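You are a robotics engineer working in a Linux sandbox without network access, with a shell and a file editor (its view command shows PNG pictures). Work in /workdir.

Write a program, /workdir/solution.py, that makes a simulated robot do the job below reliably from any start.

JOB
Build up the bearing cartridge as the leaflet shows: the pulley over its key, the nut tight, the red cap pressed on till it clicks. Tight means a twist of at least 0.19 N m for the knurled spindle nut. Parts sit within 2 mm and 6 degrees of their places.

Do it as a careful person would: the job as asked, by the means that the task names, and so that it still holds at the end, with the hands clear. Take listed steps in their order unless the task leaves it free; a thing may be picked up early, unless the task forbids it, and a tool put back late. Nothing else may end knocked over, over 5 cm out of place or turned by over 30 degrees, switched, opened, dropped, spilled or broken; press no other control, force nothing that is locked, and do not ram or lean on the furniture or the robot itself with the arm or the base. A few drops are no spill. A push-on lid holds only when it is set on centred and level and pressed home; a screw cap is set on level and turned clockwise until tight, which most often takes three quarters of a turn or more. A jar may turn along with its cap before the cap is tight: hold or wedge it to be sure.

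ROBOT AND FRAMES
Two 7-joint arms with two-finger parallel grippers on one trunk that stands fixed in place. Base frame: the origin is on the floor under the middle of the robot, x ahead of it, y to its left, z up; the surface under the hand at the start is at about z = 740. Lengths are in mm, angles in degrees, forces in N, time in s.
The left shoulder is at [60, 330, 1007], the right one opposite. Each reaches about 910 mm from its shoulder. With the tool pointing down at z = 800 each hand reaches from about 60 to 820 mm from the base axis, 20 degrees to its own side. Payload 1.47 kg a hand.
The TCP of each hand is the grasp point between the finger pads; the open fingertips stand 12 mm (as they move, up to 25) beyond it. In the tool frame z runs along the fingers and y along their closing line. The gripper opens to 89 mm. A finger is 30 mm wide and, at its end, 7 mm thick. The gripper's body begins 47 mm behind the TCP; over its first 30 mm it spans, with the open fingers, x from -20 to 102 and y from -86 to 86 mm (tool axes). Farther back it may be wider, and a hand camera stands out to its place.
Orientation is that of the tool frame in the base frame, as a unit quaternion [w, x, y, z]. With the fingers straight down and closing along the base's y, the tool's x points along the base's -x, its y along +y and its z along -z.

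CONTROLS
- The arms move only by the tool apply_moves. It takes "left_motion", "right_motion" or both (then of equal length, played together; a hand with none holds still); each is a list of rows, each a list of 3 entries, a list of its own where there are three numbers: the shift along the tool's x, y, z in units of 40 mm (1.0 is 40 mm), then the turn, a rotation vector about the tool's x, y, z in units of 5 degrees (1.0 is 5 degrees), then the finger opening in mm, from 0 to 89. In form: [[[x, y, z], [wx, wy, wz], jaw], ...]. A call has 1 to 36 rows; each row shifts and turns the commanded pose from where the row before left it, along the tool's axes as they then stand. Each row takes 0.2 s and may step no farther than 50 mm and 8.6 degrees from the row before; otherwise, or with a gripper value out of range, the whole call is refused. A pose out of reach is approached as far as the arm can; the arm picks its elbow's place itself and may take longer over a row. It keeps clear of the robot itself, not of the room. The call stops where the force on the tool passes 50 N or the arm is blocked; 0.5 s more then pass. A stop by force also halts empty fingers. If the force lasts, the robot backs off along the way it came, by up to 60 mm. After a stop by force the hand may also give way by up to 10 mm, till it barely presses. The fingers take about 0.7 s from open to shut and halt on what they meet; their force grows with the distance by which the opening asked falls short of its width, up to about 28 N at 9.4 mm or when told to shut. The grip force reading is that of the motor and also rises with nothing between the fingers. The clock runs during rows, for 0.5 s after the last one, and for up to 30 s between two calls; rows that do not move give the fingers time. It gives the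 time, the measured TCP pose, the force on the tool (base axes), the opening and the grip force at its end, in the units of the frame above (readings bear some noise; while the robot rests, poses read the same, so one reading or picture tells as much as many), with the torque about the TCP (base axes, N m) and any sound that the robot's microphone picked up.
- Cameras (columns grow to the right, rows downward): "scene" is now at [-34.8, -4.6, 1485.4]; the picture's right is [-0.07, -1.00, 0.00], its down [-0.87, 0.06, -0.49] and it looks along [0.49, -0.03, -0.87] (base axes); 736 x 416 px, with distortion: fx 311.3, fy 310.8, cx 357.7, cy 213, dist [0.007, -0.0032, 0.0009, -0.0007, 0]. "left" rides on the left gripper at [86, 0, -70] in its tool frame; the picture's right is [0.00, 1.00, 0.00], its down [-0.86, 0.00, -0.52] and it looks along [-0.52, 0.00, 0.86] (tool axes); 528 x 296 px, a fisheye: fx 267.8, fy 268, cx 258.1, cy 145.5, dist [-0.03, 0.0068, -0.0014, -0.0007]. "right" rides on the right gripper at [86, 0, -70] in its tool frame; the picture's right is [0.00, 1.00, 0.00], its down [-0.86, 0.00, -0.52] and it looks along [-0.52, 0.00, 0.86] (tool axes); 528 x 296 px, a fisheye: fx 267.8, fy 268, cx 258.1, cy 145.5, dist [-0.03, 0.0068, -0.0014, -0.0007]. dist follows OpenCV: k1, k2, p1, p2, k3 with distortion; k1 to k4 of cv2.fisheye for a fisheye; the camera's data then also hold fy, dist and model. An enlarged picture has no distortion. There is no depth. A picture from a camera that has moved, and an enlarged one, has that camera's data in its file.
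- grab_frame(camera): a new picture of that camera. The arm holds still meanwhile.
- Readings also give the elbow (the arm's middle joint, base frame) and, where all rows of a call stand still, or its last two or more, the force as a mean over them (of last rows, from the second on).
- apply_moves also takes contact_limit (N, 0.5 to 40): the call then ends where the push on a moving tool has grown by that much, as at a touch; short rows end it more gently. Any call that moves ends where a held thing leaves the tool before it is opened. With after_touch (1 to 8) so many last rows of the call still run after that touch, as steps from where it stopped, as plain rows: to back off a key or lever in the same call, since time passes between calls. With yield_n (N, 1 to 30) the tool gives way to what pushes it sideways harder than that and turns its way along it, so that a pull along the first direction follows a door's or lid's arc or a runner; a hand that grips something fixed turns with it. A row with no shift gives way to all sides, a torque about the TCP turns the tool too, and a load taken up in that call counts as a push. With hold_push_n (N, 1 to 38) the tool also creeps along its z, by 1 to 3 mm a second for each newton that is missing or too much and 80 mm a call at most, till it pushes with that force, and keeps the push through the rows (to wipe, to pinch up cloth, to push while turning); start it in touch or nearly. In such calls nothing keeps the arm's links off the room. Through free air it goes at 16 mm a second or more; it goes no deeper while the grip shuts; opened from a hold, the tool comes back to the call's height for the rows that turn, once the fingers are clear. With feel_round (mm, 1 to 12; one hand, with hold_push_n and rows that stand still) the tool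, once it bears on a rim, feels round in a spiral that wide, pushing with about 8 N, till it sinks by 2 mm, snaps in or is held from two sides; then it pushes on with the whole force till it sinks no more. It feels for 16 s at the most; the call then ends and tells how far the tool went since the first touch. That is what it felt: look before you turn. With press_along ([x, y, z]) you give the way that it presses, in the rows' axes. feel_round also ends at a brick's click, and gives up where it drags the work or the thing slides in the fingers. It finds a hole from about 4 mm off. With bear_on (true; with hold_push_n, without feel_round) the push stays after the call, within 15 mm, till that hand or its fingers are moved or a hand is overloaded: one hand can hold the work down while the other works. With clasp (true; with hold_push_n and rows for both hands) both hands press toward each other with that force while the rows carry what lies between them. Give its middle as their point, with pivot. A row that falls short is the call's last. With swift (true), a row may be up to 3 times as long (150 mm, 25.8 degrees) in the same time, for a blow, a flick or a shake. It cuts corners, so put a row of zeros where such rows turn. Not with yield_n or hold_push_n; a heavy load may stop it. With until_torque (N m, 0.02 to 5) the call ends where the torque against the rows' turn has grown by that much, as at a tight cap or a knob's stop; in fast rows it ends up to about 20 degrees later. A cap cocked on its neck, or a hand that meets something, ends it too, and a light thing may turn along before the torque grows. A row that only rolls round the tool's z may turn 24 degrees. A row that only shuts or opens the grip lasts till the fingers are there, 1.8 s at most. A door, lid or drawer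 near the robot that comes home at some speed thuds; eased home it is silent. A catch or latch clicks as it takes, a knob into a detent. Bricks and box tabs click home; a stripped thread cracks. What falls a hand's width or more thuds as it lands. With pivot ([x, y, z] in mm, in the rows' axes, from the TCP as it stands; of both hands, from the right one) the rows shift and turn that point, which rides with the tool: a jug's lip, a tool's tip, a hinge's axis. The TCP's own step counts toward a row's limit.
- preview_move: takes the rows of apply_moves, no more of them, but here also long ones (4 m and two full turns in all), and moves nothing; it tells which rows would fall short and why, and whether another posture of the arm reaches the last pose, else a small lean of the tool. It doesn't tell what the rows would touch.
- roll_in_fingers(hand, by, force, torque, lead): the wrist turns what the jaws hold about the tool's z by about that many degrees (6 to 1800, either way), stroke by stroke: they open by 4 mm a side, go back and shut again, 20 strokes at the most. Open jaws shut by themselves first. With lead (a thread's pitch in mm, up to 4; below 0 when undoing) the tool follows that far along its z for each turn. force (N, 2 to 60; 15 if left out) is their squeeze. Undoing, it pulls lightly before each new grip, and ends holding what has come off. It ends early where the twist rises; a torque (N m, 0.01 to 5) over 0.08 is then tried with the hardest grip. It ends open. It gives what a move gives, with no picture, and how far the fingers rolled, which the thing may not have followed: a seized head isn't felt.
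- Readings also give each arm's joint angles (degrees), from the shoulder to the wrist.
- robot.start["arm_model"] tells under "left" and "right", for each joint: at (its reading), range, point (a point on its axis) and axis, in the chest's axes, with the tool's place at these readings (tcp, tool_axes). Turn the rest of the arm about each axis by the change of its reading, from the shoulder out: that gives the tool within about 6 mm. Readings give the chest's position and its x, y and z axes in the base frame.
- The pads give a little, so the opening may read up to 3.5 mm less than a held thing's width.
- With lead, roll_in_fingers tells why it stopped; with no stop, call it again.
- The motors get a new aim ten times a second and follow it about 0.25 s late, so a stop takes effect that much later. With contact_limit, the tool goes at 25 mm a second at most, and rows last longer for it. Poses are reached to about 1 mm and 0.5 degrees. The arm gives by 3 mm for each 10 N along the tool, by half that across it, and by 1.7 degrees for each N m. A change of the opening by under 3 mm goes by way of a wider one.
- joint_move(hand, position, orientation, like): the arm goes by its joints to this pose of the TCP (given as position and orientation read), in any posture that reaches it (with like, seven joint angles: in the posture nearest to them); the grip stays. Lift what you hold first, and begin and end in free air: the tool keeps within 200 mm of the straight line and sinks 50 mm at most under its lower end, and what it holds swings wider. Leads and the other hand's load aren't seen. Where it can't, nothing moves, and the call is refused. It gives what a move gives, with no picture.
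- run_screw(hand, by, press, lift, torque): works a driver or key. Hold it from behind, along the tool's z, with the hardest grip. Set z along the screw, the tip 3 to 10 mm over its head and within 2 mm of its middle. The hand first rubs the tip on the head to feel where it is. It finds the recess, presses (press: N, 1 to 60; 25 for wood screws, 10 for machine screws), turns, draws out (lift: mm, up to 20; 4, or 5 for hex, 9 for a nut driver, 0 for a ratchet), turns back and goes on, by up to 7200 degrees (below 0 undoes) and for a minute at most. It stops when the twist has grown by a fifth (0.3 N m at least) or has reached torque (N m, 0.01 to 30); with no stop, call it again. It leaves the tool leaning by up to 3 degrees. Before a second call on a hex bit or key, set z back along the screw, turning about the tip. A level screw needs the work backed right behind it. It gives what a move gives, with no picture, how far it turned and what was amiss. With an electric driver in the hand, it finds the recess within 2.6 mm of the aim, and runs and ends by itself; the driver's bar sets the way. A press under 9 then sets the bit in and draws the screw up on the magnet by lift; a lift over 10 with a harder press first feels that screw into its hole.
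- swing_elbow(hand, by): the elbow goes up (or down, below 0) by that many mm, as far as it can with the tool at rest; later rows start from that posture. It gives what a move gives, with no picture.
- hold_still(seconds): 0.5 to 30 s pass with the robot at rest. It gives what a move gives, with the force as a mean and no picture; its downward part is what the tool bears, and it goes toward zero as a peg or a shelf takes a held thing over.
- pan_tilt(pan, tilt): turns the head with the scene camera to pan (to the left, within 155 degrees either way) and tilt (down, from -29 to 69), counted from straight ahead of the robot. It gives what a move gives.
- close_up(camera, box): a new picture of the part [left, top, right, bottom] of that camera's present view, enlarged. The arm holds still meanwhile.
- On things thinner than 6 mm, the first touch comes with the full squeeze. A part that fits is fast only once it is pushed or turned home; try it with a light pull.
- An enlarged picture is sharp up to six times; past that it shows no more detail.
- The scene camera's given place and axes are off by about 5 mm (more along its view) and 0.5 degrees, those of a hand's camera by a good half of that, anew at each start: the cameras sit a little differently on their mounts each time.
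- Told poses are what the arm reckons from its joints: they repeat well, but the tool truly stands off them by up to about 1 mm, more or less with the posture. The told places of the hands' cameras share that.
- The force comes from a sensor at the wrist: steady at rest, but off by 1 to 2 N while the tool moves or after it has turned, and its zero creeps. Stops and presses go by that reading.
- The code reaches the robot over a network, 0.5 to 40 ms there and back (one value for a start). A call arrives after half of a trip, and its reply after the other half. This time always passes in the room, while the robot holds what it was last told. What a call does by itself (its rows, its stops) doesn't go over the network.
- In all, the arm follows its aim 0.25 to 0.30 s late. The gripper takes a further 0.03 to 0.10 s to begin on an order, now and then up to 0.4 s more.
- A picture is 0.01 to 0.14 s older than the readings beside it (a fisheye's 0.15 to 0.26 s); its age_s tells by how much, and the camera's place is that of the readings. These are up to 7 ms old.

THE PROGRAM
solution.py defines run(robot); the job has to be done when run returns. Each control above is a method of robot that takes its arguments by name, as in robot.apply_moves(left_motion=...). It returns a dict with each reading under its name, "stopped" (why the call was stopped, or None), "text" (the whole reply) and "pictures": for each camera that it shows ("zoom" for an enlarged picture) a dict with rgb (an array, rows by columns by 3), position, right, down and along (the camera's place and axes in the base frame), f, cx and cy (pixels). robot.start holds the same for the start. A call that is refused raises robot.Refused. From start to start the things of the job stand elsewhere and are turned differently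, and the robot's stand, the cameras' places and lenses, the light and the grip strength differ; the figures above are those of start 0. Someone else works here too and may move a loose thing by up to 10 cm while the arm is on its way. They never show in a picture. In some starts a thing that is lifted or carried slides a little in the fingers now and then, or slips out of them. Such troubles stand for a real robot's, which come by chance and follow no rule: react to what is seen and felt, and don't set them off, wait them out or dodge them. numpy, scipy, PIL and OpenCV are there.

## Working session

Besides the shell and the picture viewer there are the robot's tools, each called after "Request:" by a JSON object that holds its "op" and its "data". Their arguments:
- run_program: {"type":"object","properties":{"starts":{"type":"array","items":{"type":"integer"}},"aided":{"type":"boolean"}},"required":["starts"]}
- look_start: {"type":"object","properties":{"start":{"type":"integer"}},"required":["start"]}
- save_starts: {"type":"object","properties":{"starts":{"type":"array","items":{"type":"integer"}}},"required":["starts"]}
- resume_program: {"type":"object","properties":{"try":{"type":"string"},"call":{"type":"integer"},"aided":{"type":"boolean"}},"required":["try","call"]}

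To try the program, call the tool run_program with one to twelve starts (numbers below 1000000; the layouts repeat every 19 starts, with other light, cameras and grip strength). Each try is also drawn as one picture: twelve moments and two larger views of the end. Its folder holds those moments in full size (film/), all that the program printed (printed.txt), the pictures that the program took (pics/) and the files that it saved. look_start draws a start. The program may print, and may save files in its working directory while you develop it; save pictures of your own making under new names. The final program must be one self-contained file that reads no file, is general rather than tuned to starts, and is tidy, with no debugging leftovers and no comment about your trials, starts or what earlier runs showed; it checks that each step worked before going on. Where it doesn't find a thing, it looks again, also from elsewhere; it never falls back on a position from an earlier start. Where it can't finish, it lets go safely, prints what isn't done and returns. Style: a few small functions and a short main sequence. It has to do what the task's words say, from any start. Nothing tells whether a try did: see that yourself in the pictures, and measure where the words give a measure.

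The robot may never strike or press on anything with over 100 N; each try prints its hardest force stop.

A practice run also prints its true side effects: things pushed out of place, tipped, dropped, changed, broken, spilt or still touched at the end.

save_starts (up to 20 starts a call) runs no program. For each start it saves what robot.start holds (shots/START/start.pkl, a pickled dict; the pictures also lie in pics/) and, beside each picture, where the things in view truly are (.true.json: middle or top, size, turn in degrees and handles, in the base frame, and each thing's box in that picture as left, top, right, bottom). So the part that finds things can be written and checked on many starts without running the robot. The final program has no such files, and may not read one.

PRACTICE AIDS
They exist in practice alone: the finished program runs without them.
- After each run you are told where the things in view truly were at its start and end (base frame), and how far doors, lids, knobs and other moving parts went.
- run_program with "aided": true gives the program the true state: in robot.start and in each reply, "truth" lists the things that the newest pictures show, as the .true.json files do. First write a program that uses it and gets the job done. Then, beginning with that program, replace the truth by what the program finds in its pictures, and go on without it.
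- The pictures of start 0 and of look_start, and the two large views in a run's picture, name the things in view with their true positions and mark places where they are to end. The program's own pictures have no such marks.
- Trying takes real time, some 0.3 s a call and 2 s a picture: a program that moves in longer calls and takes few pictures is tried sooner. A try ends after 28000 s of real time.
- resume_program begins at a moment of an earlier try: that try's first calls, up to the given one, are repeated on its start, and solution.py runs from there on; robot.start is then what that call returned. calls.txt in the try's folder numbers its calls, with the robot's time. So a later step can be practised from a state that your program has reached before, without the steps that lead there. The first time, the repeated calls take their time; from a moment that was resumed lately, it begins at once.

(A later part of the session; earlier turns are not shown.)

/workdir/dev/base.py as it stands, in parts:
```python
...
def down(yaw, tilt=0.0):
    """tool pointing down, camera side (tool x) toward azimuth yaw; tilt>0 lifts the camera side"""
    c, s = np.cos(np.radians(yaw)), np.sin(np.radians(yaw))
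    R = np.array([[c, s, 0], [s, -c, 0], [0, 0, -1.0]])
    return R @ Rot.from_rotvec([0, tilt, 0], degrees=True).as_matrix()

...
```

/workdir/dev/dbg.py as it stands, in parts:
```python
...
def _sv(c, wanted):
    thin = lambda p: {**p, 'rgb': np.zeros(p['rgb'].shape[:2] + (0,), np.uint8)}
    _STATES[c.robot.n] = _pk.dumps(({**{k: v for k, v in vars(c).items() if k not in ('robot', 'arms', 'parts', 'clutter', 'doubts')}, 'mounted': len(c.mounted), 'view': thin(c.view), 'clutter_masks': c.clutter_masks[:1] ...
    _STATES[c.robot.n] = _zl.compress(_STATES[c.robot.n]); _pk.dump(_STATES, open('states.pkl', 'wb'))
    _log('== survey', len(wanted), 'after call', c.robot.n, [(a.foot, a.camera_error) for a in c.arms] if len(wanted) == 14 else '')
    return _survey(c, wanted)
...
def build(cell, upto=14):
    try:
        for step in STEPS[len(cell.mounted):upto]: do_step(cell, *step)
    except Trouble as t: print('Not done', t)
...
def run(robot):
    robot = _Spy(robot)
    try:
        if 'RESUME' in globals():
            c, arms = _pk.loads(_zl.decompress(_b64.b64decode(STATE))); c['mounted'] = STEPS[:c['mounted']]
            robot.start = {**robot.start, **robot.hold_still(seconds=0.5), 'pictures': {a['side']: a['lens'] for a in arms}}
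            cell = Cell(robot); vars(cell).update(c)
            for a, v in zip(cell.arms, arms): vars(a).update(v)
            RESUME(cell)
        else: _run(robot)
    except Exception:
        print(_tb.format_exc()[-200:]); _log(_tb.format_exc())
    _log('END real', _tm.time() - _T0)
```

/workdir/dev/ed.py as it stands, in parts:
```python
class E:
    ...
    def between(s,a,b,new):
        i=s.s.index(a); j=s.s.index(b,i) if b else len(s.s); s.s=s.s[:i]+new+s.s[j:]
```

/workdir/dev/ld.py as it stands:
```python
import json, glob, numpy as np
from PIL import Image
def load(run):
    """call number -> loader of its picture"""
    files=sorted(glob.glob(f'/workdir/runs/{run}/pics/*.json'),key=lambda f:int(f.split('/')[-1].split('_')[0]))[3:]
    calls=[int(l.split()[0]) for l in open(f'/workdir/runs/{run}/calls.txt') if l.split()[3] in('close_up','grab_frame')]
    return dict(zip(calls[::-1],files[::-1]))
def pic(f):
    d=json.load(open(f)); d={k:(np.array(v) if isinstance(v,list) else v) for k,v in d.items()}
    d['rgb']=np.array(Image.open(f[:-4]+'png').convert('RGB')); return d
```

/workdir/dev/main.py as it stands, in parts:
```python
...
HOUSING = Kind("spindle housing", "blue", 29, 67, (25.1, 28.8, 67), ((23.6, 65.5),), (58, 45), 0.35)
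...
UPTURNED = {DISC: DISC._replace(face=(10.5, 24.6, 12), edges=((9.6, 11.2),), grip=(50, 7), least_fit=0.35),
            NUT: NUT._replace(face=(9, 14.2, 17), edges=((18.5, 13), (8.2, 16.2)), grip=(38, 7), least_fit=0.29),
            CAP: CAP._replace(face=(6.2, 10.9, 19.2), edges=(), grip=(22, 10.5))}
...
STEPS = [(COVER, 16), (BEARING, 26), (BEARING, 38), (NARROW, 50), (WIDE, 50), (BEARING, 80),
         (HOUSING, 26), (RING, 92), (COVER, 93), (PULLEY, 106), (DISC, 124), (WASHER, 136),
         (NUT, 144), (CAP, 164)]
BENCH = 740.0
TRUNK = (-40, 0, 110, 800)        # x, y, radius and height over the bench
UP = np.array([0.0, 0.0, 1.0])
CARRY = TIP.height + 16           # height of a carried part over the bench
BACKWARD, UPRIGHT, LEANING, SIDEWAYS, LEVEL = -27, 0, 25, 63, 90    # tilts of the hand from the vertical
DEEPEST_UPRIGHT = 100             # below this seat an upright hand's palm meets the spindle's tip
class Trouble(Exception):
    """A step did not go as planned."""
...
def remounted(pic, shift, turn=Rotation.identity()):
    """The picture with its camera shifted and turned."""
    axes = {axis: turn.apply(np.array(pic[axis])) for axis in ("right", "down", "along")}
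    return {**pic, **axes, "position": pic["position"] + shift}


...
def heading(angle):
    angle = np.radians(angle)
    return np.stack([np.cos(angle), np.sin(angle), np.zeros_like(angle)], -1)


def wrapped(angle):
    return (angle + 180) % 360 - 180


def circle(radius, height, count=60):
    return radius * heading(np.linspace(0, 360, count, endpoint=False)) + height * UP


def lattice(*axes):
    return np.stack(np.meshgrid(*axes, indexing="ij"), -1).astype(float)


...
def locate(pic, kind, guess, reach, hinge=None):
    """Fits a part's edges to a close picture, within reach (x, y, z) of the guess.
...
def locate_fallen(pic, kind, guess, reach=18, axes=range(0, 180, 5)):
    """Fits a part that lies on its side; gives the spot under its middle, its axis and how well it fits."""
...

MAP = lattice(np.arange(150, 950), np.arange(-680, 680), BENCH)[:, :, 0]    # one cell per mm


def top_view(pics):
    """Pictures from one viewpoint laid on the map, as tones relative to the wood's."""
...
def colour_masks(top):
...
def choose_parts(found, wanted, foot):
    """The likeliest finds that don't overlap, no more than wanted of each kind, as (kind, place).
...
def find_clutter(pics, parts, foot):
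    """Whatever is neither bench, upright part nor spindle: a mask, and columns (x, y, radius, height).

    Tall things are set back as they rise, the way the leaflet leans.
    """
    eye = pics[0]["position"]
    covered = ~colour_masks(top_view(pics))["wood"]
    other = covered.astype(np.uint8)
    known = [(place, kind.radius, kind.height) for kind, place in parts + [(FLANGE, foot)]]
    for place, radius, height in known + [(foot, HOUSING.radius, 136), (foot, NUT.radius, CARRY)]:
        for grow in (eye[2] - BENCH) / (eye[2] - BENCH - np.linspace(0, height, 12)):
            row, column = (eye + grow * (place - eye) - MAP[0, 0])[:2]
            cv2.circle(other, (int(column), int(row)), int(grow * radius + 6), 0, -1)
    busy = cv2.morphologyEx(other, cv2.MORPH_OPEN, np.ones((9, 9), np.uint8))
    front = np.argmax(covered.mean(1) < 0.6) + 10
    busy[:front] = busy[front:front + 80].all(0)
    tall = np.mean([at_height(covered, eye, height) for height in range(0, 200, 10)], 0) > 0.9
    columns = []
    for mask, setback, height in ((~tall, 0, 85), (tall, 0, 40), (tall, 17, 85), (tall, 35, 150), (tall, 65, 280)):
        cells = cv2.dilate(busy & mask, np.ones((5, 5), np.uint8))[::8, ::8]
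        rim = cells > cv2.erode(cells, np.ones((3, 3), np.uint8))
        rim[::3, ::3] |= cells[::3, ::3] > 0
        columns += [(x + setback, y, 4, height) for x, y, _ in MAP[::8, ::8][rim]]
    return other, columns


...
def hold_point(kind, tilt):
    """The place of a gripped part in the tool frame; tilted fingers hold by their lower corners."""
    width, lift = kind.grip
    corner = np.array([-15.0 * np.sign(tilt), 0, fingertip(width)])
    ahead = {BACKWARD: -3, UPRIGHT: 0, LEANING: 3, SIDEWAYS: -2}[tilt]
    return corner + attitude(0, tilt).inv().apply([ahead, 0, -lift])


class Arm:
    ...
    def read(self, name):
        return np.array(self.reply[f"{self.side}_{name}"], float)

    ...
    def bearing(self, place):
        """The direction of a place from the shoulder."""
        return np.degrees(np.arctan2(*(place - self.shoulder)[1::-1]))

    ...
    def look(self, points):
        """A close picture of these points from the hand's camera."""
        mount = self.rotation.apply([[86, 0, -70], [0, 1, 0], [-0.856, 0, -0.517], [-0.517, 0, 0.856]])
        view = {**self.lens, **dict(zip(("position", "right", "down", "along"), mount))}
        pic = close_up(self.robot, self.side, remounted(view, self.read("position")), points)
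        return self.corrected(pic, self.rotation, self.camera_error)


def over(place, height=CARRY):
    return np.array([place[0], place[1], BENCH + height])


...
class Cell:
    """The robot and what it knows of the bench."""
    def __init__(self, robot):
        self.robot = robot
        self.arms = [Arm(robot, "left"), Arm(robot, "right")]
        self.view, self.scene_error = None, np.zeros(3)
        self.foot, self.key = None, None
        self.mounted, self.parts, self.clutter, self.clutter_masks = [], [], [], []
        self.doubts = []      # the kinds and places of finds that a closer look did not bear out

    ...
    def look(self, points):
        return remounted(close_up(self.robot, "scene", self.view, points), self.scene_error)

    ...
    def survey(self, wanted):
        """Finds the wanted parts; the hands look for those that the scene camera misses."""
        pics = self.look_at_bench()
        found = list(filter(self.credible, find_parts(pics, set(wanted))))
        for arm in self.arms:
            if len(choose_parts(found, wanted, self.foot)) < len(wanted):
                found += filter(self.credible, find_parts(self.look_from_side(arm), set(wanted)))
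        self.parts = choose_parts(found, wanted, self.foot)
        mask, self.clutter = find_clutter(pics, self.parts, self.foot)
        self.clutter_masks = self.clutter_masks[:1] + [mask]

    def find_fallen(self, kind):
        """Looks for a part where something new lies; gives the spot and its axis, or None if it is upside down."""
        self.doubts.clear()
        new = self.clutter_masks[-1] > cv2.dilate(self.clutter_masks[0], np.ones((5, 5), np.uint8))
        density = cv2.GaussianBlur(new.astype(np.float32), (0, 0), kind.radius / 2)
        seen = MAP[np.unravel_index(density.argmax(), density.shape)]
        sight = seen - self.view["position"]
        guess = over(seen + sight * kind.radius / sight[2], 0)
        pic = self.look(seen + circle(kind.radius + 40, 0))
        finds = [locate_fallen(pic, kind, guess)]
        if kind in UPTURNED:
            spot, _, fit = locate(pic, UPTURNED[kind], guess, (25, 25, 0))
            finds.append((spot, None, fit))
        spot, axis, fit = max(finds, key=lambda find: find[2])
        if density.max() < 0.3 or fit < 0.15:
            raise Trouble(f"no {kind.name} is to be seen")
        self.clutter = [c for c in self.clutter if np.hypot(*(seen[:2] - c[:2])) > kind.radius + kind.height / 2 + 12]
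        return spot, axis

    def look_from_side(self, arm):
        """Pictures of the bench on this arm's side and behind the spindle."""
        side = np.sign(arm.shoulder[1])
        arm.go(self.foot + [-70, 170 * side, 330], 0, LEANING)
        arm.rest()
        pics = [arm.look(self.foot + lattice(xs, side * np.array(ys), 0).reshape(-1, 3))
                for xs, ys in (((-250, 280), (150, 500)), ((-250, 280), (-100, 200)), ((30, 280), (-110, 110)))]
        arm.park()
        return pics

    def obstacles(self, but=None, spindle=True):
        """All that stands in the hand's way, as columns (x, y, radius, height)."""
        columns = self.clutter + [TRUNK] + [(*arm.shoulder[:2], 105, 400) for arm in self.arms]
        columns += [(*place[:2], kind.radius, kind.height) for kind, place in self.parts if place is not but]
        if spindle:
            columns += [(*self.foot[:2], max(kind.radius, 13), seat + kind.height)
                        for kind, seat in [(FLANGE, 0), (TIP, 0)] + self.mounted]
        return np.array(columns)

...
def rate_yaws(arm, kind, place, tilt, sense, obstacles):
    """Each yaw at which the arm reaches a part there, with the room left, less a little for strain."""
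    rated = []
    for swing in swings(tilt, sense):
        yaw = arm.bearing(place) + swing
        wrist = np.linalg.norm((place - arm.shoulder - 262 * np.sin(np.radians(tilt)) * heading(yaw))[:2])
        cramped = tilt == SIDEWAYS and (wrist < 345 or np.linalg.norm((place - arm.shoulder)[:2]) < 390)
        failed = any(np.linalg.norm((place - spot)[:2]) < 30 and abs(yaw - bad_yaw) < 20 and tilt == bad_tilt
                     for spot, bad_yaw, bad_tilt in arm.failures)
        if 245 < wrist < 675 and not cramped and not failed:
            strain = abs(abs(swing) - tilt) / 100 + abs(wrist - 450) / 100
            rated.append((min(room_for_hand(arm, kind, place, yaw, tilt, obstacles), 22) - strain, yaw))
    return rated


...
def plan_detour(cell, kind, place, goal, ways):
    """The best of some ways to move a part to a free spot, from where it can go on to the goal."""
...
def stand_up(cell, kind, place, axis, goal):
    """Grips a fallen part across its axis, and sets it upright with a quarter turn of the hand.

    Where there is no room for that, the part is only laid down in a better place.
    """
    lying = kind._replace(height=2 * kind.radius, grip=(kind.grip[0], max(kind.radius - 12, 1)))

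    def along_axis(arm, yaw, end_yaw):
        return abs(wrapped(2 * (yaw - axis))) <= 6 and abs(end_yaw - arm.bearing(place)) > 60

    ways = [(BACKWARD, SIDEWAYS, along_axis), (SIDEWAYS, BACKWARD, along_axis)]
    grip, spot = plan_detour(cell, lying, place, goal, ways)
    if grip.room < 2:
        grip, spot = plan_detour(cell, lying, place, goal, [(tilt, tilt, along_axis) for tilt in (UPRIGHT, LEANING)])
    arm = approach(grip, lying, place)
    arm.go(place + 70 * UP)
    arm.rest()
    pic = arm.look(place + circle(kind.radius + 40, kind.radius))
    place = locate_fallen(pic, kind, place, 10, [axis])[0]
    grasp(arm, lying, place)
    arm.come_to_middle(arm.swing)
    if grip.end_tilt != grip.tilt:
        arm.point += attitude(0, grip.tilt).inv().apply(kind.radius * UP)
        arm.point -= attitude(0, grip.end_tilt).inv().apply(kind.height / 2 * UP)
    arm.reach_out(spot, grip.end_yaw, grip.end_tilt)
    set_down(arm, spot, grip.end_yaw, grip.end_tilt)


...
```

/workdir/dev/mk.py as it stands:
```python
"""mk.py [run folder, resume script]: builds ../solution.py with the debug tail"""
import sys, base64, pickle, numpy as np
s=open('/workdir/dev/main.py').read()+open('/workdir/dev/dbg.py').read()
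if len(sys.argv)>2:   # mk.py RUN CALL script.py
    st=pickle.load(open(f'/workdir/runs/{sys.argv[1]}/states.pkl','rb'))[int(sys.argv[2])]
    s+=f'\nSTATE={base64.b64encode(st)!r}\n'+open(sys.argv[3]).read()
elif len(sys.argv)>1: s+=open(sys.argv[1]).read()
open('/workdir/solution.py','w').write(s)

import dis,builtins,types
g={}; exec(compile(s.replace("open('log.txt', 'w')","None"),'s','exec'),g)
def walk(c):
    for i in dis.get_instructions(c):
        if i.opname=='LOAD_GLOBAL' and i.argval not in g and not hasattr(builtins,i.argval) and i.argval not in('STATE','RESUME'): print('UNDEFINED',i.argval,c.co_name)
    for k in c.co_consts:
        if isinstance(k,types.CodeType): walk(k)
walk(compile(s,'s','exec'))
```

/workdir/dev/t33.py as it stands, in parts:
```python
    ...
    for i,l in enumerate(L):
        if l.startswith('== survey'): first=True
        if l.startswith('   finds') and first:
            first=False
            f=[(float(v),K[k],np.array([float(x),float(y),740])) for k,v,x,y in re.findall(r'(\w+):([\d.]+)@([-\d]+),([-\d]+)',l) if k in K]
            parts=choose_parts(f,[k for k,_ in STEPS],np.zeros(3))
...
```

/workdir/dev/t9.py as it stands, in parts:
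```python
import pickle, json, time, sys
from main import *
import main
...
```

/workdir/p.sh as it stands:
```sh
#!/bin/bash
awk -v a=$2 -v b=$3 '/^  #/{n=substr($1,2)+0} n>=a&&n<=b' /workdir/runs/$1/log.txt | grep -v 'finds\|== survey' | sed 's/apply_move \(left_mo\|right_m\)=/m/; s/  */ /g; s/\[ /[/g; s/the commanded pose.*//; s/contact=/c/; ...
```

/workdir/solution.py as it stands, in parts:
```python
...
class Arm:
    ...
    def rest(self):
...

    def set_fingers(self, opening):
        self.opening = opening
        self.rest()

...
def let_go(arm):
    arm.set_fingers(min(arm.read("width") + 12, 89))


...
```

```bash
cd /workdir; ./p.sh 025_start53 452 510 130
```

```text
 #453 m2 p[653.5 -208.4 842.5] F[0.5 0.3 -0.7] w72.0 
 #454 m1 p[653. -208.5 842.2] F[0.2 0.3 -0.7] w72.0 
 > locate (pic spindle housing [661.9 -213.6 740. ] (5 5 0)) -> ([661.7 -213.9 740. ] 0.00 0.59)
== grasp (right spindle housing [661.7 -213.9 740. ]) () real 1211
 #456 m1 p[653.1 -209. 840. ] F[0.4 0.4 -0.7] w72.0 
 #457 m8 c5 p[653.2 -208.6 808.2] F[0.2 -0.4 -0.2] w72.0 
 #458 m1 p[653.3 -208.6 808.4] F[0.3 -0.4 0.2] w72.0 
 #459 m1 p[653.3 -208.6 808.6] F[0.8 -0.2 1.8] w57.6 
== line_up ( (23.77 right -31.04 63 -12.51 63) spindle housing) () real 1217
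 #460 m7 p[652.5 -207.7 1000.2] F[-0.2 -0.4 -1.6] w57.6 
 #461 m9 p[490.3 -6.6 1000. ] F[0. -0.5 -1.6] w57.6 q[20 1 34 128 -81 57 120]
 #462 m1 p[490.6 -6.9 1000.3] F[0.1 -0.6 -1.4] w57.6 
 > locate (pic spindle housing [500.1 -8.9 931.9] (0.70 0.70 0)) -> ([500.3 -8.6 931.9] 0.00 0.58)
 > locate (pic spindle housing [500.1 -8.9 929.9] (6 6 6)) -> ([503.1 -9.2 931.5] 2.54 0.58)
 > locate (pic spindle tip [590.9 -29.3 740.3] (4 4 0)) -> ([590.8 -30. 740.3] 0.00 0.46)
 #465 m4 p[581.3 -28.5 1000.5] F[0. 0. -1.9] w57.6 
 #466 m1 p[580.8 -27.6 988.6] F[-0.2 0.1 -1.5] w57.6 
 > line_up ( (23.77 right -31.04 63 -12.51 63) spindle housing) -> [590.8 -30. 740.3]
== slide_on (right spindle housing [590.8 -30. 766.3]) () real 1234
 #467 m7 c8 p[581.1 -28.3 968. ] F[0.1 -0.4 -1.6] w57.6 
 #468 m7 c8 p[580.9 -29. 948.1] F[0.1 0. -1.7] w57.6 
 #469 m7 c8 p[581.3 -28.3 928.3] F[-0.6 0.3 -1.2] w57.6 
 #470 m7 c8 p[581.1 -28.1 907.7] F[0.7 -0.3 -1.8] w57.6 
 #471 m7 c8 p[581.4 -28.2 888.2] F[-0.2 0.4 -1.6] w57.6 
 #472 m7 c8 p[581. -28.3 868.3] F[-0.8 0.2 -1. ] w57.6 
 #473 m7 c8 p[580.9 -27.9 848.1] F[0.2 0. -2.1] w57.6 
 #474 m5 c8 p[580.8 -28. 840.8] F[-0.8 -0.2 -0.1] w57.6 STOP touch
 #475 m8 c14 p[580.4 -28.1 840.5] F[-4.8 -3.4 12. ] w57.6 
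 #476 m1 p[580.8 -27.8 840.6] F[-3. -1.9 8.3] w57.6 
 #477 m3 c8 p[581. -28.1 839.8] F[0.3 0.1 -1.6] w57.6 STOP touch
 #478 m7 c14 p[581.1 -27.8 839.4] F[-3.7 -2.7 8.5] w57.6 
 #479 m1 p[581.3 -28.3 839.6] F[-0.7 1.1 3.7] w57.6 
 #480 m3 c8 p[581.3 -27.8 839.3] F[-0.6 -0.5 -0.1] w57.6 STOP touch
 #481 m7 c14 p[581. -28.2 839.3] F[-2.5 0.7 9.5] w57.6 
 #482 m1 p[581.5 -28.1 839.4] F[-3.3 -0.5 7. ] w57.6 
 #483 m3 c8 p[581.2 -28.5 839.5] F[-0.8 0.8 0.5] w57.6 STOP touch
 #484 m7 c14 p[581.1 -28.5 839.3] F[-0.1 2.1 0.7] w57.6 STOP touch
 #485 m1 p[580.5 -28.7 840.3] F[2.7 4. -2.9] w57.6 
 #486 m3 c8 p[580.4 -28.6 839.2] F[0.5 1. 0.5] w57.6 STOP touch
 #487 m7 c14 p[580.4 -28.3 839.2] F[-1.3 -0.4 9.2] w57.6 
 #488 m1 p[580.5 -28.4 839.3] F[-0.3 1.9 4.4] w57.6 
 #489 m3 c8 p[580.6 -28.6 839.2] F[0.6 1.7 0.6] w57.6 STOP touch
 #490 m7 c14 p[580.7 -28.2 839.2] F[-3.2 -1.1 10.1] w57.6 
 #491 m1 p[581.1 -28.2 839. ] F[-2. -0.9 7.1] w57.6 
 #492 m3 c8 p[581.2 -28.3 839.2] F[-1.1 0.6 1.2] w57.6 STOP touch
 #493 m7 c14 p[581. -28.3 838.9] F[-4.2 -2.2 10.9] w57.6 
 #494 m1 p[580.9 -28.4 838.9] F[-0.1 0.6 6. ] w57.6 
 #495 m2 c8 p[581. -28.2 838.9] F[-1. 0.7 13.1] w57.6 
 #496 m6 c14 p[581.2 -28.6 836.2] F[-2.1 1.6 18.1] w57.6 
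 #497 m1 p[580.9 -28.8 836.1] F[0.3 0.2 -0.1] w70.0 
 > mount ( spindle housing 26 None) -> True
 #498 m1 p[581. -28.7 836.2] F[0.2 0.1 -0.1] w70.0 
 #499 m6 p[582.9 -31.7 988.1] F[0.5 0.1 -0.1] w70.0 
 #500 m13 p[591.1 -28.8 965. ] F[0. 0.6 0.2] w70.0 q[3 33 37 79 -20 75 54]
 #501 m1 p[591.1 -28.6 964.8] F[-0.2 0.4 -0.3] w88.8 
 #503 m7 p[420.5 -65.7 1020.1] F[-0.1 0.4 -0.3] w88.8 
 #504 joint_move p[399.8 -330.6 1219.9] F[0. 0.1 0.1] w88.8 q[0 -19 0 94 0 105 0]
 > locate (pic spindle [590.9 -29.3 740.3] (8 8 0)) -> ([590.8 -29.2 740.3] 0.00 0.49)
 > key_direction ((pic) [590.8 -29.2 740.3] arr arr) -> 180.00
 presence spindle housing 0.48 of 0.35
 > find_on_spindle ( spindle housing 26) -> [590.8 -29.2 765.3]
== mount ( brass ring 92 None) () real 1424
 #509 m10 p[519.7 139.7 1068. ] F[0.5 0.3 -0.6] w88.8 q[2 -14 22 122 -6 49 28]
 #510 m1 p[519.6 139.5 1068.1] F[0.4 0.4 -0.4] w88.8 
```

```bash
cd /workdir/dev; cp main.py main_025.py; cat ed.py; python3 - <<'E'
from ed import E
with E() as rep:
    rep('''    meeting = over([420, 0], 290)
''','''    meeting = over([500, -60], 290)
''')
    rep('meeting - 260 * heading(yaw)','meeting - 200 * heading(yaw)',2)
    rep('''    middle = [(0, 0, -65, 21), (92, 0, -80, 28), (62, 0, -108, 18), (0, 0, -165, 44), (0, 0, -205, 50),
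              (0, 0, -250, 75)]''','''    middle = [(0, 0, -65, 21), (92, 0, -80, 28), (-42, 0, -87, 15), (62, 0, -108, 18), (0, 0, -165, 44),
              (0, 0, -205, 50), (0, 0, -250, 75)]''')
E
timeout 560 python3 t9.py
```

```text
class E:
    def __init__(s,f='/workdir/dev/main.py'): s.f=f; s.s=open(f).read()
    def __enter__(s): return s
    def __exit__(s,t,*a):
        if t is None: open(s.f,'w').write(s.s)
    def __call__(s,a,b,n=1):
        assert s.s.count(a)==n,(s.s.count(a),a)
        s.s=s.s.replace(a,b)
    def between(s,a,b,new):
        i=s.s.index(a); j=s.s.index(b,i) if b else len(s.s); s.s=s.s[:i]+new+s.s[j:]
0 [441.  20.] l8 l23 l24 l23 l23 (3)l0:23>l24 (2)r0:23>r24 r24 (-0)l0:22>l22 (-inf)r25:22>l19 l24 r23 (-38)l63:22>r23 (-16)r63:23>l24 14s
1 [541.  20.] l24 l24 r24 l20 l24 (4)l0:23>l24 r24 (0)r0 r24 l23 r23 r23 r23 l23 14s
2 [641. 120.] r15 l24 r23 r23 l23 l22 l24 l16 l18 l22 l22 (-inf)r0:22>l22 l22 l22 3s
3 [641.  20.] l22 l23 l23 r18 l19 l23 l23 l16 r23 l22 (-inf)r0:23>l22 l22 l22 l22 7s
4 [491. -30.] r18 l24 (-5)l0:22>r23 r24 r23 (-10)r0:23>r18 r23 l24 l24 l23 r23 r23 r23 r20 6s
5 [541.  20.] r24 r24 l24 l23 l24 r17 r24 l24 r24 (-60)l63:10>l23 l23 r23 r23 (-25)l63:8>r21 25s
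6 [441.  70.] l21 l23 (-3)l25:24>r18 l8 l24 (-33)l0:22>l24 r24 (6)l0:23>l24 r10 l23 r23 (-27)l63:13>l23 r23 l19 22s
7 [491.  70.] l24 r24 l23 (-6)r0:24>l24 l24 l24 r24 (-7)l0:22>r23 r24 l23 (-1)r25:23>r23 l23 (-9)l25:18>r23 (-33)l63:18>r23 10s
8 [441.  20.] l24 r20 r22 l22 r10 (-23)r25:23>r23 l22 r18 l22 r23 r23 l18 r23 r23 4s
9 [441.  20.] r20 r24 r14 l20 l24 r14 l24 (-10)r0:23>l23 l24 r23 r22 l23 (-19)r25:18>r23 l23 4s
10 [491. -80.] r24 r24 r24 l24 l24 (-19)r0:23>r18 r24 r24 l24 l23 (-19)r63:24>r23 l18 r24 l23 4s
11 [441. -30.] (4)r0:18>r18 l11 l8 l23 (-7)r0:23>r24 r15 l18 l24 r22 r24 r23 (-12)r25:24>r24 r24 r24 5s
12 [491. -80.] r21 l24 r23 l20 l23 (-19)r0:23>l23 r24 r24 (-inf)r0:22>l22 l23 r23 r24 r23 l23 5s
13 [491. -30.] r24 r24 r23 l24 r24 l20 r24 l24 r24 l23 r23 r23 l22 (-43)l63:-3>r23 17s
14 [441.  20.] r23 r24 l7 r23 l8 (-1)l0:23>r19 r9 l23 l10 l24 (-22)l63:4>l24 l23 l22 l23 18s
15 [591. -30.] r23 l24 r23 r24 (2)l2 l22 r24 r24 (-14)r-14 l22 r22 r22 r22 l22 11s
16 [491. -30.] l24 r23 l24 l21 l24 r15 r24 r23 l24 l23 r23 r23 r22 r23 2s
17 [441.  70.] r11 r14 (2)l25:23>l23 r7 l24 (-27)l0:23>l20 r24 (-37)l0:23>l24 l7 r23 r23 l24 l22 l23 8s
18 [591. -30.] r24 l24 l24 (-15)r0:23>r23 l24 (-17)r25:9>r21 l23 l14 l23 l22 (-2)r25:23>r22 r23 r22 r22 7s
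```

```bash
cd /workdir; grep "== approach" runs/02[25]_*/log.txt | sed 's/  */ /g' | awk -F'[( ]+' '$3<8' | grep -v inf | cut -c1-150; cd dev; sed -i 's/^from main import \*/from main import */' t9.py; cp main.py /tmp/m.py; cp main_025.py main.py; timeout 560 python3 t9.py | grep -E '^(1|13|15) '; cp /tmp/m.py main.py
```

```text
runs/022_start33/log.txt:== approach ((7.76 left -12.12 63 26.81 63) wide spacer [ 379. -111. 740.]) () real 522
runs/022_start36/log.txt:== approach ((6.54 right 14.53 63 -7.62 63) narrow spacer [386. 163. 740.]) () real 364
runs/022_start37/log.txt:== approach ((3.36 right -41.93 63 -12.56 63) ball bearing [ 855. -329. 740.]) () real 639
runs/025_start20/log.txt:== approach ((5.53 right 91.74 63 78.05 63) brass ring [629. 22. 740.]) () real 1280
runs/025_start44/log.txt:== approach ((6.56 left 74.62 63 37.74 63) ball bearing [517. 502. 740.]) () real 423
runs/025_start44/log.txt:== approach ((7.43 left -108.18 63 -106.26 63) narrow spacer [299. -87. 740.]) () real 660
runs/025_start44/log.txt:== approach ((6.50 right 131.28 63 100.47 63) bearing cover [269. 124. 740.]) () real 1391
runs/025_start53/log.txt:== approach ((5.72 right 35.33 25 0.32 25) bearing cover [700. -27. 740.]) () real 1585
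1 [541.  20.] l24 l24 r24 l22 l24 (4)l0:23>l24 r24 (0)r0 r24 l23 r23 r23 r23 l23 12s
13 [491. -30.] r24 r24 r23 l24 l24 l20 r24 l24 r24 l23 r23 r23 l22 (-43)l63:-3>r23 16s
15 [591. -30.] l24 l24 r23 r24 (2)l2 l22 r24 r24 (-14)r-14 l22 r22 r22 r22 l22 11s
```

```bash
cd /workdir/dev; python3 - <<'E'
from ed import E
with E() as rep:
    rep('''MAP = lattice(np.arange(150, 950), np.arange(-680, 680), BENCH)[:, :, 0]    # one cell per mm
''','''MAP = lattice(np.arange(150, 950), np.arange(-680, 680), BENCH)[:, :, 0]    # one cell per mm
Clutter = namedtuple("Clutter", "top mask columns")
''')
    rep('''    """Whatever is neither bench, upright part nor spindle: a mask, and columns (x, y, radius, height).
''','''    """Whatever is neither bench, upright part nor spindle: in the top view, and as columns (x, y, radius, height).
''')
    rep('''    eye = pics[0]["position"]
    covered = ~colour_masks(top_view(pics))["wood"]
''','''    eye, top = pics[0]["position"], top_view(pics)
    covered = ~colour_masks(top)["wood"]
''')
    rep('''    return other, columns
''','''    return Clutter(top, other, columns)
''')
    rep('''        self.mounted, self.parts, self.clutter, self.clutter_masks = [], [], [], []
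''','''        self.mounted, self.parts, self.clutter, self.first_clutter = [], [], None, None
''')
    rep('''        mask, self.clutter = find_clutter(pics, self.parts, self.foot)
        self.clutter_masks = self.clutter_masks[:1] + [mask]
''','''        self.clutter = find_clutter(pics, self.parts, self.foot)
        self.first_clutter = self.first_clutter or self.clutter
''')
    rep.between('''        new = self.clutter_masks[-1] >''','''    def look_from_side''','''        now, first = self.clutter, self.first_clutter
        changed = np.linalg.norm(cv2.GaussianBlur(now.top - first.top, (0, 0), 1.5), axis=-1) > 0.5
        new = now.mask & (changed | (cv2.dilate(first.mask, np.ones((5, 5), np.uint8)) == 0))
        density = cv2.GaussianBlur(new.astype(np.float32), (0, 0), kind.radius / 2)
        seen = MAP[np.unravel_index(density.argmax(), density.shape)]
        sight = seen - self.view["position"]
        guess = over(seen + sight * kind.radius / sight[2], 0)
        pic = self.look(seen + circle(1.5 * kind.radius + 35, 0))
        finds = [locate_fallen(pic, kind, guess)]
        if kind in UPTURNED:
            spot, _, fit = locate(pic, UPTURNED[kind], guess, (25, 25, 0))
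            finds.append((spot, None, fit))
        spot, axis, fit = max(finds, key=lambda find: find[2])
        if density.max() < 0.3 or fit < 0.15:
            raise Trouble(f"no {kind.name} is to be seen")
        others = [c for c in now.columns if np.hypot(*(seen[:2] - c[:2])) > kind.radius + kind.height / 2 + 12]
        self.clutter = now._replace(columns=list({*others, *first.columns}))
        return spot, axis

''')
    rep('''        columns = self.clutter + [TRUNK]''','''        columns = self.clutter.columns + [TRUNK]''')
E
cat t26.py | head -40; cat t24.py | head -30; cat t14.py | head -30
```

```text
from t24 import *
def fallen(run,off=176):
    L=open(f'../runs/{run}/log.txt').read().splitlines(); F=ld.load(run); arms=arms_of(run); out=[]; T={}
    S=pickle.load(open(f'../runs/{run}/states.pkl','rb')); se=pickle.loads(zlib.decompress(S[max(S)]))[0]['scene_error']
    for i,l in enumerate(L):
        if l.startswith('  #'): n=int(l.split()[0][1:])
        if l.startswith('== approach'): side=l.split('((')[1].split()[1]
        if ' truth ' in l: T[l.split('[')[0].split()[-1]]=(nums(l)[0],*map(float,l.split(']')[1].replace('None','0').split()))
        if '> locate_fallen' in l:
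            k=K[re.search(r'pic (.*?) \[',l)[1]]; scene='find_fallen' in L[i+1]
            pic=remounted(ld.pic(F[n+1+off]),se) if scene else hand_pic(F[n+1+off],arms[side]['camera_error'])[0]
            out.append((k,pic,nums(l)[0],T[k.name.split()[-1]],scene))
    return out
if __name__=='__main__':
    from PIL import Image
    R=fallen('020_start2'); T=[]
    for k,pic,g,t,scene in R[-8:]+R[2:4]:
        u,v=project(pic,t[0]); r=22*pic['f']/np.linalg.norm(t[0]-pic['position'])*(k.radius/11)**.7
        T.append(cv2.resize(cv2.getRectSubPix(np.ascontiguousarray(pic['rgb']),(int(2*r),int(2*r)),(u,v)),(280,280))); print(int(2*r),end=' ')
    Image.fromarray(np.vstack([np.hstack(T[::2]),np.hstack(T[1::2])])).save('/tmp/a.png')
from t14 import *
import zlib,sys
def arms_of(run):
    S=pickle.load(open(f'../runs/{run}/states.pkl','rb')); return {a['side']:a for a in pickle.loads(zlib.decompress(S[max(S)]))[1]}
def checks(run):
    """(number of parts on the spindle, wide picture, close picture, flange place)"""
    L=open(f'../runs/{run}/log.txt').read().splitlines(); F=ld.load(run); arms=arms_of(run); out=[]
    for i,l in enumerate(L):
        if l.startswith('  #') and '=1 t=' in l: n=int(l.split()[0][1:]); side='left' if 'left' in l else 'right'
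        if l.startswith('== mount'):
            name,seat=re.search(r'\( (.*?) (\d+)',l).groups(); step=STEPS.index((K[name],int(seat))); ok=False
        if '> mount' in l: ok='True' in l
        if '> locate (pic spindle [' in l and 'key_dir' in L[i+1] and '(8 8 0)' in l:
            out.append((step+ok,hand_pic(F[n+1],arms[side]['camera_error'])[0],hand_pic(F[n+2],arms[side]['camera_error'])[0],nums(l)[1]))
    return out
if __name__=='__main__':
    from PIL import Image
    T=[]
    for run,steps in (('015_start2',(4,8)),('015_start6',(4,8)),('015_start8',(4,5)),('015_start0',(3,8))):
        C={c[0]:c for c in checks(run)[::-1]}
        for s in steps:
            _,w,pic,foot=C[s]; k,seat=STEPS[s-1]; im=(255*(pic['rgb']/255.)**.7).astype(np.uint8).copy()
            for r,h in edges_of(k)[:2]:
                for u,v in project(pic,foot+seat*UP+circle(r,h,16)): cv2.circle(im,(int(round(u)),int(round(v))),1,(0,255,0),-1)
            T.append(cv2.resize(im,(370,370)))
    Image.fromarray(np.vstack([np.hstack(T[:4]),np.hstack(T[4:])])).save('/tmp/a.png')
import re,glob,pickle,numpy as np
from multiprocessing import Pool
from main import *
import ld
cv2.setNumThreads(1)
K={k.name:k for k,_ in STEPS}
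nums=lambda l:[np.array([float(x) for x in g.replace(',',' ').split()]) for g in re.findall(r'\[([-\d., e+]*?)\]',l)]
np.set_printoptions(precision=1,suppress=True)
M=np.array([[0, 1, 0], [-0.856, 0, -0.517], [-0.517, 0, 0.856]])
def hand_pic(f,err):
    p=ld.pic(f); R=Rotation.from_matrix(np.array([p['right'],p['down'],p['along']]).T@M)
    return Arm.corrected(None,p,R,err),R
def one(run):
    out=[]
    L=open(f'../runs/{run}/log.txt').read().splitlines(); F=ld.load(run)
    arms={a['side']:a for a in pickle.load(open(f'../runs/{run}/state.pkl','rb'))[1]}
    for i,l in enumerate(L):
        if l.startswith('  #'): n=int(l.split()[0][1:]); 
        if l.startswith('== grasp'): bench=nums(l)[0]
        if l.startswith('== line_up'):
            m=l.split('( (')[1].split(); side=m[1]; R0=attitude(float(m[2]),float(m[3])); p0=nums(L[i-1])[0]
        if '(6 6 6)' in l:
            k=K[re.search(r'pic (.*?) \[',l)[1]]; a,b=nums(l); lean,fit=map(float,l[:-1].split()[-2:])
            p1=nums([t for t in L[:i] if t.startswith('  #')][-1])[0]
            pic,R=hand_pic(F[n+1],arms[side]['camera_error'])
            pt=R0.inv().apply(bench-p0)*[1,0,1]; a=p1+R.apply(pt)
            c,_,f2=locate(pic,k,a,(3,3,0))
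            yv=R.apply([0,1,0]); xv=np.cross(UP,yv)
            out.append((run[9:],k.name,(c-a)@xv,(c-a)@yv,f2,fit,b[2]-a[2],lean,side))
    return out
```

```bash
cd /workdir/dev; cat > t35.py <<'E'
from t24 import *
KK={k.name.replace(' ','_'):k for k,_ in STEPS}
def surveys(run,only=None):
    L=open(f'../runs/{run}/log.txt').read().splitlines(); F=ld.load(run); S=pickle.load(open(f'../runs/{run}/states.pkl','rb'))
    idx=[i for i,l in enumerate(L) if l.startswith('== survey')]
    for j,(i,e) in enumerate(zip(idx,idx[1:]+[len(L)])):
        n=int(L[i].split()[5]); w=int(L[i].split()[2])
        if j and only and not only(j,n): continue
        c,arms=pickle.loads(zlib.decompress(S[n]))
        f=[(float(v),KK[k],np.array([float(x),float(y),740])) for l in L[i:e] if l.startswith('   finds') for k,v,x,y in re.findall(r'(\w+):([\d.]+)@([-\d]+),([-\d]+)',l) if k in KK]
        parts=choose_parts(f,[k for k,_ in STEPS[14-w:]],c['foot'])
        if any('> find_fallen' in l or '!! find_fallen' in l for l in L[i:e]): parts=[p for p in parts if p[0] is not STEPS[14-w][0]]
        pics=[remounted(ld.pic(F[n+k]),c['scene_error']) for k in (1,2,3,4)]
        yield n,c,arms,parts,find_clutter(pics,parts,c['foot'])
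def one(run):
    out=[];first=None
    for n,c,arms,parts,now in surveys(run,lambda j,n:j%4==3 or n in(386,961)):
        first=first or now
        changed = np.linalg.norm(cv2.GaussianBlur(now.top - first.top, (0, 0), 1.5), axis=-1) > 0.5
        un=cv2.dilate(first.mask, np.ones((5, 5), np.uint8)) == 0
        s=f'{n}:'
        for new in (now.mask&un,now.mask&(changed|un)):
            d=cv2.GaussianBlur(new.astype(np.float32),(0,0),8); s+=f'{d.max():.2f} '
        if d.max()>.25: s+=str(MAP[np.unravel_index(d.argmax(),d.shape)][:2])
        out.append(s)
    return run+' '+' '.join(out[1:])
if __name__=='__main__':
    print('\n'.join(Pool(2).map(one,[r.split('/')[-1] for r in sorted(glob.glob('../runs/025_*'))])))
E
timeout 570 python3 t35.py
```

```text
025_start20 196:0.09 0.29 [170. 388.] 428:0.07 0.54 [173. 391.] 608:0.09 0.41 [172. 392.]
025_start22 214:0.08 0.08  386:1.00 1.00 [805. -65.] 482:1.00 1.00 [805. -65.] 578:1.00 1.00 [805. -65.]
025_start24 189:0.08 0.14  379:0.17 0.17  567:0.10 0.17 
025_start29 169:0.92 0.92 [ 607. -173.] 377:0.06 0.26 [181. 383.] 544:0.06 0.27 [181. 381.] 694:0.07 0.07  885:0.04 0.25 
025_start31 173:0.02 0.21  365:0.76 0.76 [ 508. -550.] 552:0.76 0.76 [ 508. -550.]
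025_start32 172:0.03 0.26 [ 187. -380.] 332:0.06 0.21  495:0.06 0.23 
025_start35 168:0.08 0.08  333:0.08 0.16  492:0.08 0.26 [ 187. -378.]
025_start38 168:0.14 0.35 [ 189. -377.] 373:0.05 0.34 [180. 364.] 589:0.12 0.20 
025_start40 171:0.12 0.12  338:0.08 0.08  497:0.08 0.08 
025_start44 147:0.02 0.21  286:0.05 0.05  386:0.05 0.26 [ 178. -353.] 474:0.07 0.19  637:0.12 0.19 
025_start46 150:0.04 0.13  287:0.04 0.08  470:0.05 0.35 [182. 382.] 653:0.05 0.20  784:0.07 0.29 [ 179. -373.]
025_start53 155:0.05 0.05  339:0.06 0.25  550:0.06 0.06  725:0.97 0.97 [ 570. -263.] 903:0.08 0.08  961:0.86 0.86 [609.  77.] 999:0.07 0.25 [185. 372.] 1095:0.05 0.19 
```

```bash
cd /workdir/dev; python3 - <<'E'
from ed import E
with E() as rep:
    rep('''    return Clutter(top, other, columns)
''','''    return Clutter(top, other, columns)


def find_new(clutter, before, radius):
    """Where the top view shows clutter of about this radius that was not there before."""
    patch = np.ones((5, 5), np.uint8)
    changed = (np.linalg.norm(clutter.top - before.top, axis=-1) > 0.4).astype(np.uint8)
    new = clutter.mask & (cv2.morphologyEx(changed, cv2.MORPH_OPEN, patch) | (cv2.dilate(before.mask, patch) == 0))
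    density = cv2.GaussianBlur(new.astype(np.float32), (0, 0), max(radius / 2, 8))
    spots = []
    while density.max() > 0.25 and len(spots) < 4:
        spots.append(MAP[np.unravel_index(density.argmax(), density.shape)])
        density[np.linalg.norm(MAP - spots[-1], axis=-1) < radius + 25] = 0
    return spots
''')
    rep.between('''        """Looks for a part where something new lies''','''    def look_from_side''','''        """Looks for a part where something new lies; gives the spot and its axis, or None if it is upside down."""
        self.doubts.clear()
        finds = [(None, None, 0, None)]
        for seen in find_new(self.clutter, self.first_clutter, kind.radius):
            sight = seen - self.view["position"]
            guess = over(seen + sight * kind.radius / sight[2], 0)
            pic = self.look(seen + circle(1.5 * kind.radius + 35, 0))
            finds.append((*locate_fallen(pic, kind, guess), seen))
            if kind in UPTURNED:
                spot, _, fit = locate(pic, UPTURNED[kind], guess, (25, 25, 0))
                finds.append((spot, None, fit, seen))
        spot, axis, fit, seen = max(finds, key=lambda find: find[2])
        if fit < 0.15:
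            raise Trouble(f"no {kind.name} is to be seen")
        others = [c for c in self.clutter.columns if np.hypot(*(seen[:2] - c[:2])) > kind.radius + kind.height / 2 + 12]
        self.clutter = self.clutter._replace(columns=list({*others, *self.first_clutter.columns}))
        return spot, axis

''')
    rep('''BACKWARD, UPRIGHT, LEANING, SIDEWAYS, LEVEL = -27, 0, 25, 63, 90    # tilts of the hand from the vertical''',
        '''BACKWARD, UPRIGHT, LEANING, REACHING, SIDEWAYS, LEVEL = -27, 0, 25, 45, 63, 90    # tilts of the hand''')
    rep('''{BACKWARD: -3, UPRIGHT: 0, LEANING: 3, SIDEWAYS: -2}''','''{BACKWARD: -3, UPRIGHT: 0, LEANING: 3, REACHING: 0, SIDEWAYS: -2}''')
    rep('''        if 245 < wrist < 675 and not cramped and not failed:''','''        if (560 if tilt == REACHING else 245) < wrist < 675 and not cramped and not failed:''')
    rep.between('''    Where there is no room for that, the part is only laid down''','''    arm = approach(grip, lying, place)''','''    Where there is no room for that, the part is only laid down in a better place, held by its ends if need be.
    """
    def along_axis(arm, yaw, end_yaw):
        return abs(wrapped(2 * (yaw - axis))) <= 6 and abs(end_yaw - arm.bearing(place)) > 60

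    def across_axis(arm, yaw, end_yaw):
        return abs(wrapped(2 * (yaw - axis - 90))) <= 24 and abs(end_yaw - arm.bearing(place)) < 30

    by_flanks = kind._replace(height=2 * kind.radius, grip=(kind.grip[0], max(kind.radius - 12, 1)))
    by_ends = by_flanks._replace(grip=(kind.height, max(2 * kind.radius - 24, 1)))
    plans = []
    for lying, ways in ((by_flanks, [(BACKWARD, SIDEWAYS, along_axis), (SIDEWAYS, BACKWARD, along_axis)]),
                        (by_flanks, [(tilt, tilt, along_axis) for tilt in (UPRIGHT, LEANING, REACHING)]),
                        (by_ends, [(tilt, tilt, across_axis) for tilt in (UPRIGHT, LEANING, REACHING)])):
        if all(grip.room < 2 for grip, _, _ in plans):
            plans.append((*plan_detour(cell, lying, place, goal, ways), lying))
    grip, spot, lying = max(plans, key=lambda plan: plan[0].room)
''')
E
cat > t36.py <<'E'
from t35 import *
import main, time
from types import SimpleNamespace as NS
def cell_at(run,call):
    S=list(surveys(run,lambda j,n:n==call)); n,c,arms,parts,now=S[-1]
    cell=Cell(NS(start=pickle.load(open('../shots/3/start.pkl','rb'))))
    c.pop('clutter_masks',None); c.pop('first_clutter',None); vars(cell).update(c); cell.mounted=STEPS[:c['mounted']]
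    for a,v in zip(cell.arms,arms): vars(a).update(v)
    cell.parts,cell.clutter,cell.first_clutter=parts,now,S[0][-1]
    return cell
class Stop(Exception): pass
def approach(grip,kind,place): raise Stop(f'{grip.room:.0f} {grip.arm and grip.arm.side} yaw {grip.yaw:.0f} tilt {grip.tilt} -> {grip.end_yaw:.0f} {grip.end_tilt} {kind.grip}')
main.approach=approach
if __name__=='__main__':
    cell=cell_at('025_start22',386)
    for seen in find_new(cell.clutter,cell.first_clutter,29):
        sight = seen - cell.view["position"]; print(seen,over(seen + sight * 29 / sight[2], 0))
    others = [c for c in cell.clutter.columns if np.hypot(*(np.array([815,-65]) - c[:2])) > 29+33+12]
    cell.clutter = cell.clutter._replace(columns=list({*others, *cell.first_clutter.columns}))
    print(len(cell.clutter.columns))
    t=time.time()
    try: stand_up(cell,HOUSING,np.array([789,-64,740.]),80,cell.foot+26*UP)
    except Stop as e: print(e,time.time()-t)
E
python3 t36.py
```

```text
[830. -64. 740.] [797.  -61.5 740. ]
[777. -75. 740.] [746.  -72.1 740. ]
[878. -89. 740.] [843.1 -85.6 740. ]
[876. -35. 740.] [841.2 -33.6 740. ]
2089
20 left yaw 2 tilt 45 -> -18 45 (67, 34) 38.756211042404175
```

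```bash
cd /workdir/dev; python3 - <<'E'
from ed import E
with E() as rep:
    rep('''axis=-1) < radius + 25] = 0''','''axis=-1) < 2 * radius + 20] = 0''')
    rep('''        self.opening = opening
        self.rest()''','''        self.opening = np.clip(opening, 0, 89)
        self.rest()''')
    rep('''arm.set_fingers(min(arm.read("width") + 12, 89))''','''arm.set_fingers(arm.read("width") + 12)''')
with E('dbg.py') as rep:
    rep("""'doubts')}, 'mounted': len(c.mounted), 'view': thin(c.view), 'clutter_masks': c.clutter_masks[:1]}""","""'doubts', 'first_clutter')}, 'mounted': len(c.mounted), 'view': thin(c.view)}""")
    rep("""            cell = Cell(robot); vars(cell).update(c)
""","""            cell = Cell(robot); vars(cell).update(c)
            j, m, cols = _pk.loads(_zl.decompress(_b64.b64decode(FIRST)))
            cell.first_clutter = Clutter((cv2.imdecode(j, 1).astype(np.float32) - 128) / 50, m, cols)
""")
with E('mk.py') as rep:
    rep("""    s+=f'\\nSTATE=""","""    import t35, cv2, zlib
    f=next(t35.surveys(sys.argv[4] if len(sys.argv)>4 else sys.argv[1]))[-1]
    s+=f"\\nFIRST={base64.b64encode(zlib.compress(pickle.dumps((cv2.imencode('.jpg',(f.top*50+128).clip(0,255).astype(np.uint8),[1,85])[1],f.mask,[tuple(map(float,c)) for c in f.columns]))))!r}"
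    s+=f'\\nSTATE=""")
    rep("('STATE','RESUME')","('STATE','RESUME','FIRST')")
E
cat > r1.py <<'E'

def RESUME(cell):
    build(cell, len(cell.mounted) + 1)
E
python3 mk.py 025_start22 386 r1.py; ls -la ../solution.py
```

```text
-rw-r--r-- 1 agent agent 185810 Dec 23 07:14 ../solution.py
```

Request:
{"op": "resume_program", "data": {"try": "025_start22", "call": 386}}

```text
start 22: the program ran to its end; ended at 823 s after 152 calls; force stops 0; side effects: none; picture: runs/026_start22/film.png
truly, at the start (base frame, mm): bearing cover middle [665.0, 266.0, 745.0], turned -11.0 degrees; ball bearing middle [561.0, 300.0, 746.0], turned 102.0 degrees; ball bearing middle [594.0, 395.0, 746.0], turned -129.0 degrees; narrow spacer middle [658.0, -82.0, 755.0], turned 28.0 degrees; wide spacer middle [735.0, 158.0, 755.0], turned -178.0 degrees; ball bearing middle [494.0, -140.0, 746.0], turned -59.0 degrees; spindle housing middle [444.0, -277.0, 773.0], turned 98.0 degrees; brass distance ring middle [534.0, 105.0, 747.0], turned 162.0 degrees; bearing cover middle [637.0, -158.0, 745.0], turned 0.0 degrees; toothed pulley middle [460.0, 112.0, 749.0], turned 9.0 degrees; encoder disc middle [637.0, -285.0, 746.0], turned 176.0 degrees; thrust washer middle [659.0, 139.0, 744.0], turned 133.0 degrees; knurled spindle nut middle [497.0, -19.0, 749.0], turned 60.0 degrees; end cap middle [533.0, 45.0, 750.0], turned 152.0 degrees; upright spindle middle [641.0, 20.0, 828.0], turned -90.0 degrees; small ring gauge middle [483.0, -467.0, 748.0], turned -84.0 degrees
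truly, at the end (base frame, mm): bearing cover middle [641.0, 20.0, 761.0], turned -33.0 degrees; ball bearing middle [641.0, 20.0, 772.0], turned 53.0 degrees; ball bearing middle [641.0, 20.0, 784.0], turned -175.0 degrees; narrow spacer middle [641.0, 20.0, 805.0], turned 35.0 degrees; wide spacer middle [641.0, 21.0, 805.0], turned 174.0 degrees; ball bearing middle [641.0, 20.0, 826.0], turned -41.0 degrees; spindle housing middle [641.0, 20.0, 799.0], turned -126.0 degrees; brass distance ring middle [534.0, 105.0, 747.0], turned 162.0 degrees; bearing cover middle [637.0, -158.0, 745.0], turned 0.0 degrees; toothed pulley middle [460.0, 112.0, 749.0], turned 9.0 degrees; encoder disc middle [637.0, -285.0, 746.0], turned 176.0 degrees; thrust washer middle [659.0, 139.0, 744.0], turned 133.0 degrees; knurled spindle nut middle [497.0, -19.0, 749.0], turned 60.0 degrees; end cap middle [533.0, 45.0, 750.0], turned 152.0 degrees
```

```bash
cd /workdir; cat runs/026_start22/printed.txt; ./show.sh -v '026_*'; grep "locate_fallen\|== approach\|STOP" runs/026_start22/log.txt | sed 's/  */ /g' | cut -c1-170
```

```text
026_start22
  housing#1 SIDE SIDE fallen ([793.2 -65.1 740. ] 75 0.38) STAND_UP l45/14 fallen ([790.4 -63.9 740. ] 75 0.30) SET_DOWN T seatNone
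  housing#50 SIDE SIDE fallen ([ 713.5 -100.5  740. ] 70 0.35) STAND_UP r-27/21 fallen ([712.5 -98.5 740. ] 70 0.27) SET_DOWN T seatNone
  housing#96 SIDE SIDE r63/23 f0.55 f0.54 tip(0.2,-0.2;0.39) seat2.6 END real 1134
 > locate_fallen (pic spindle housing [796. -62.5 740. ]) -> ([793.2 -65.1 740. ] 75 0.38)
== approach ((13.60 left -3.32 45 -18.39 45) spindle housing [793.2 -65.1 740. ]) () real 752
 > locate_fallen (pic spindle housing [793.2 -65.1 740. ] 10 (75)) -> ([790.4 -63.9 740. ] 75 0.30)
 #42 apply_move left_mo=15 contact=4 t=655 p[709.5 -98.8 799.6] F[0.1 0.2 0. ] w66.8 g27.3 q[ 39 55 -11 79 -52 5 68] STOP touch
 > locate_fallen (pic spindle housing [712.3 -98.1 740. ]) -> ([ 713.5 -100.5 740. ] 70 0.35)
== approach ((20.64 right -108.65 -27 79.50 63) spindle housing [ 713.5 -100.5 740. ]) () real 918
 > locate_fallen (pic spindle housing [ 713.5 -100.5 740. ] 10 (70)) -> ([712.5 -98.5 740. ] 70 0.27)
 #88 apply_move right_m=15 contact=4 t=733 p[ 709.8 -112.5 774. ] F[0.8 0.3 0. ] w57.6 g28.5 q[ -16 59 29 84 58 46 -126] STOP touch
== approach ((22.96 right 61.22 63 73.10 63) spindle housing [ 714. -102. 740.]) () real 1032
```

```bash
cd /workdir/dev; python3 mk.py; awk 'length>120' main.py
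```

```text
(no output)
```

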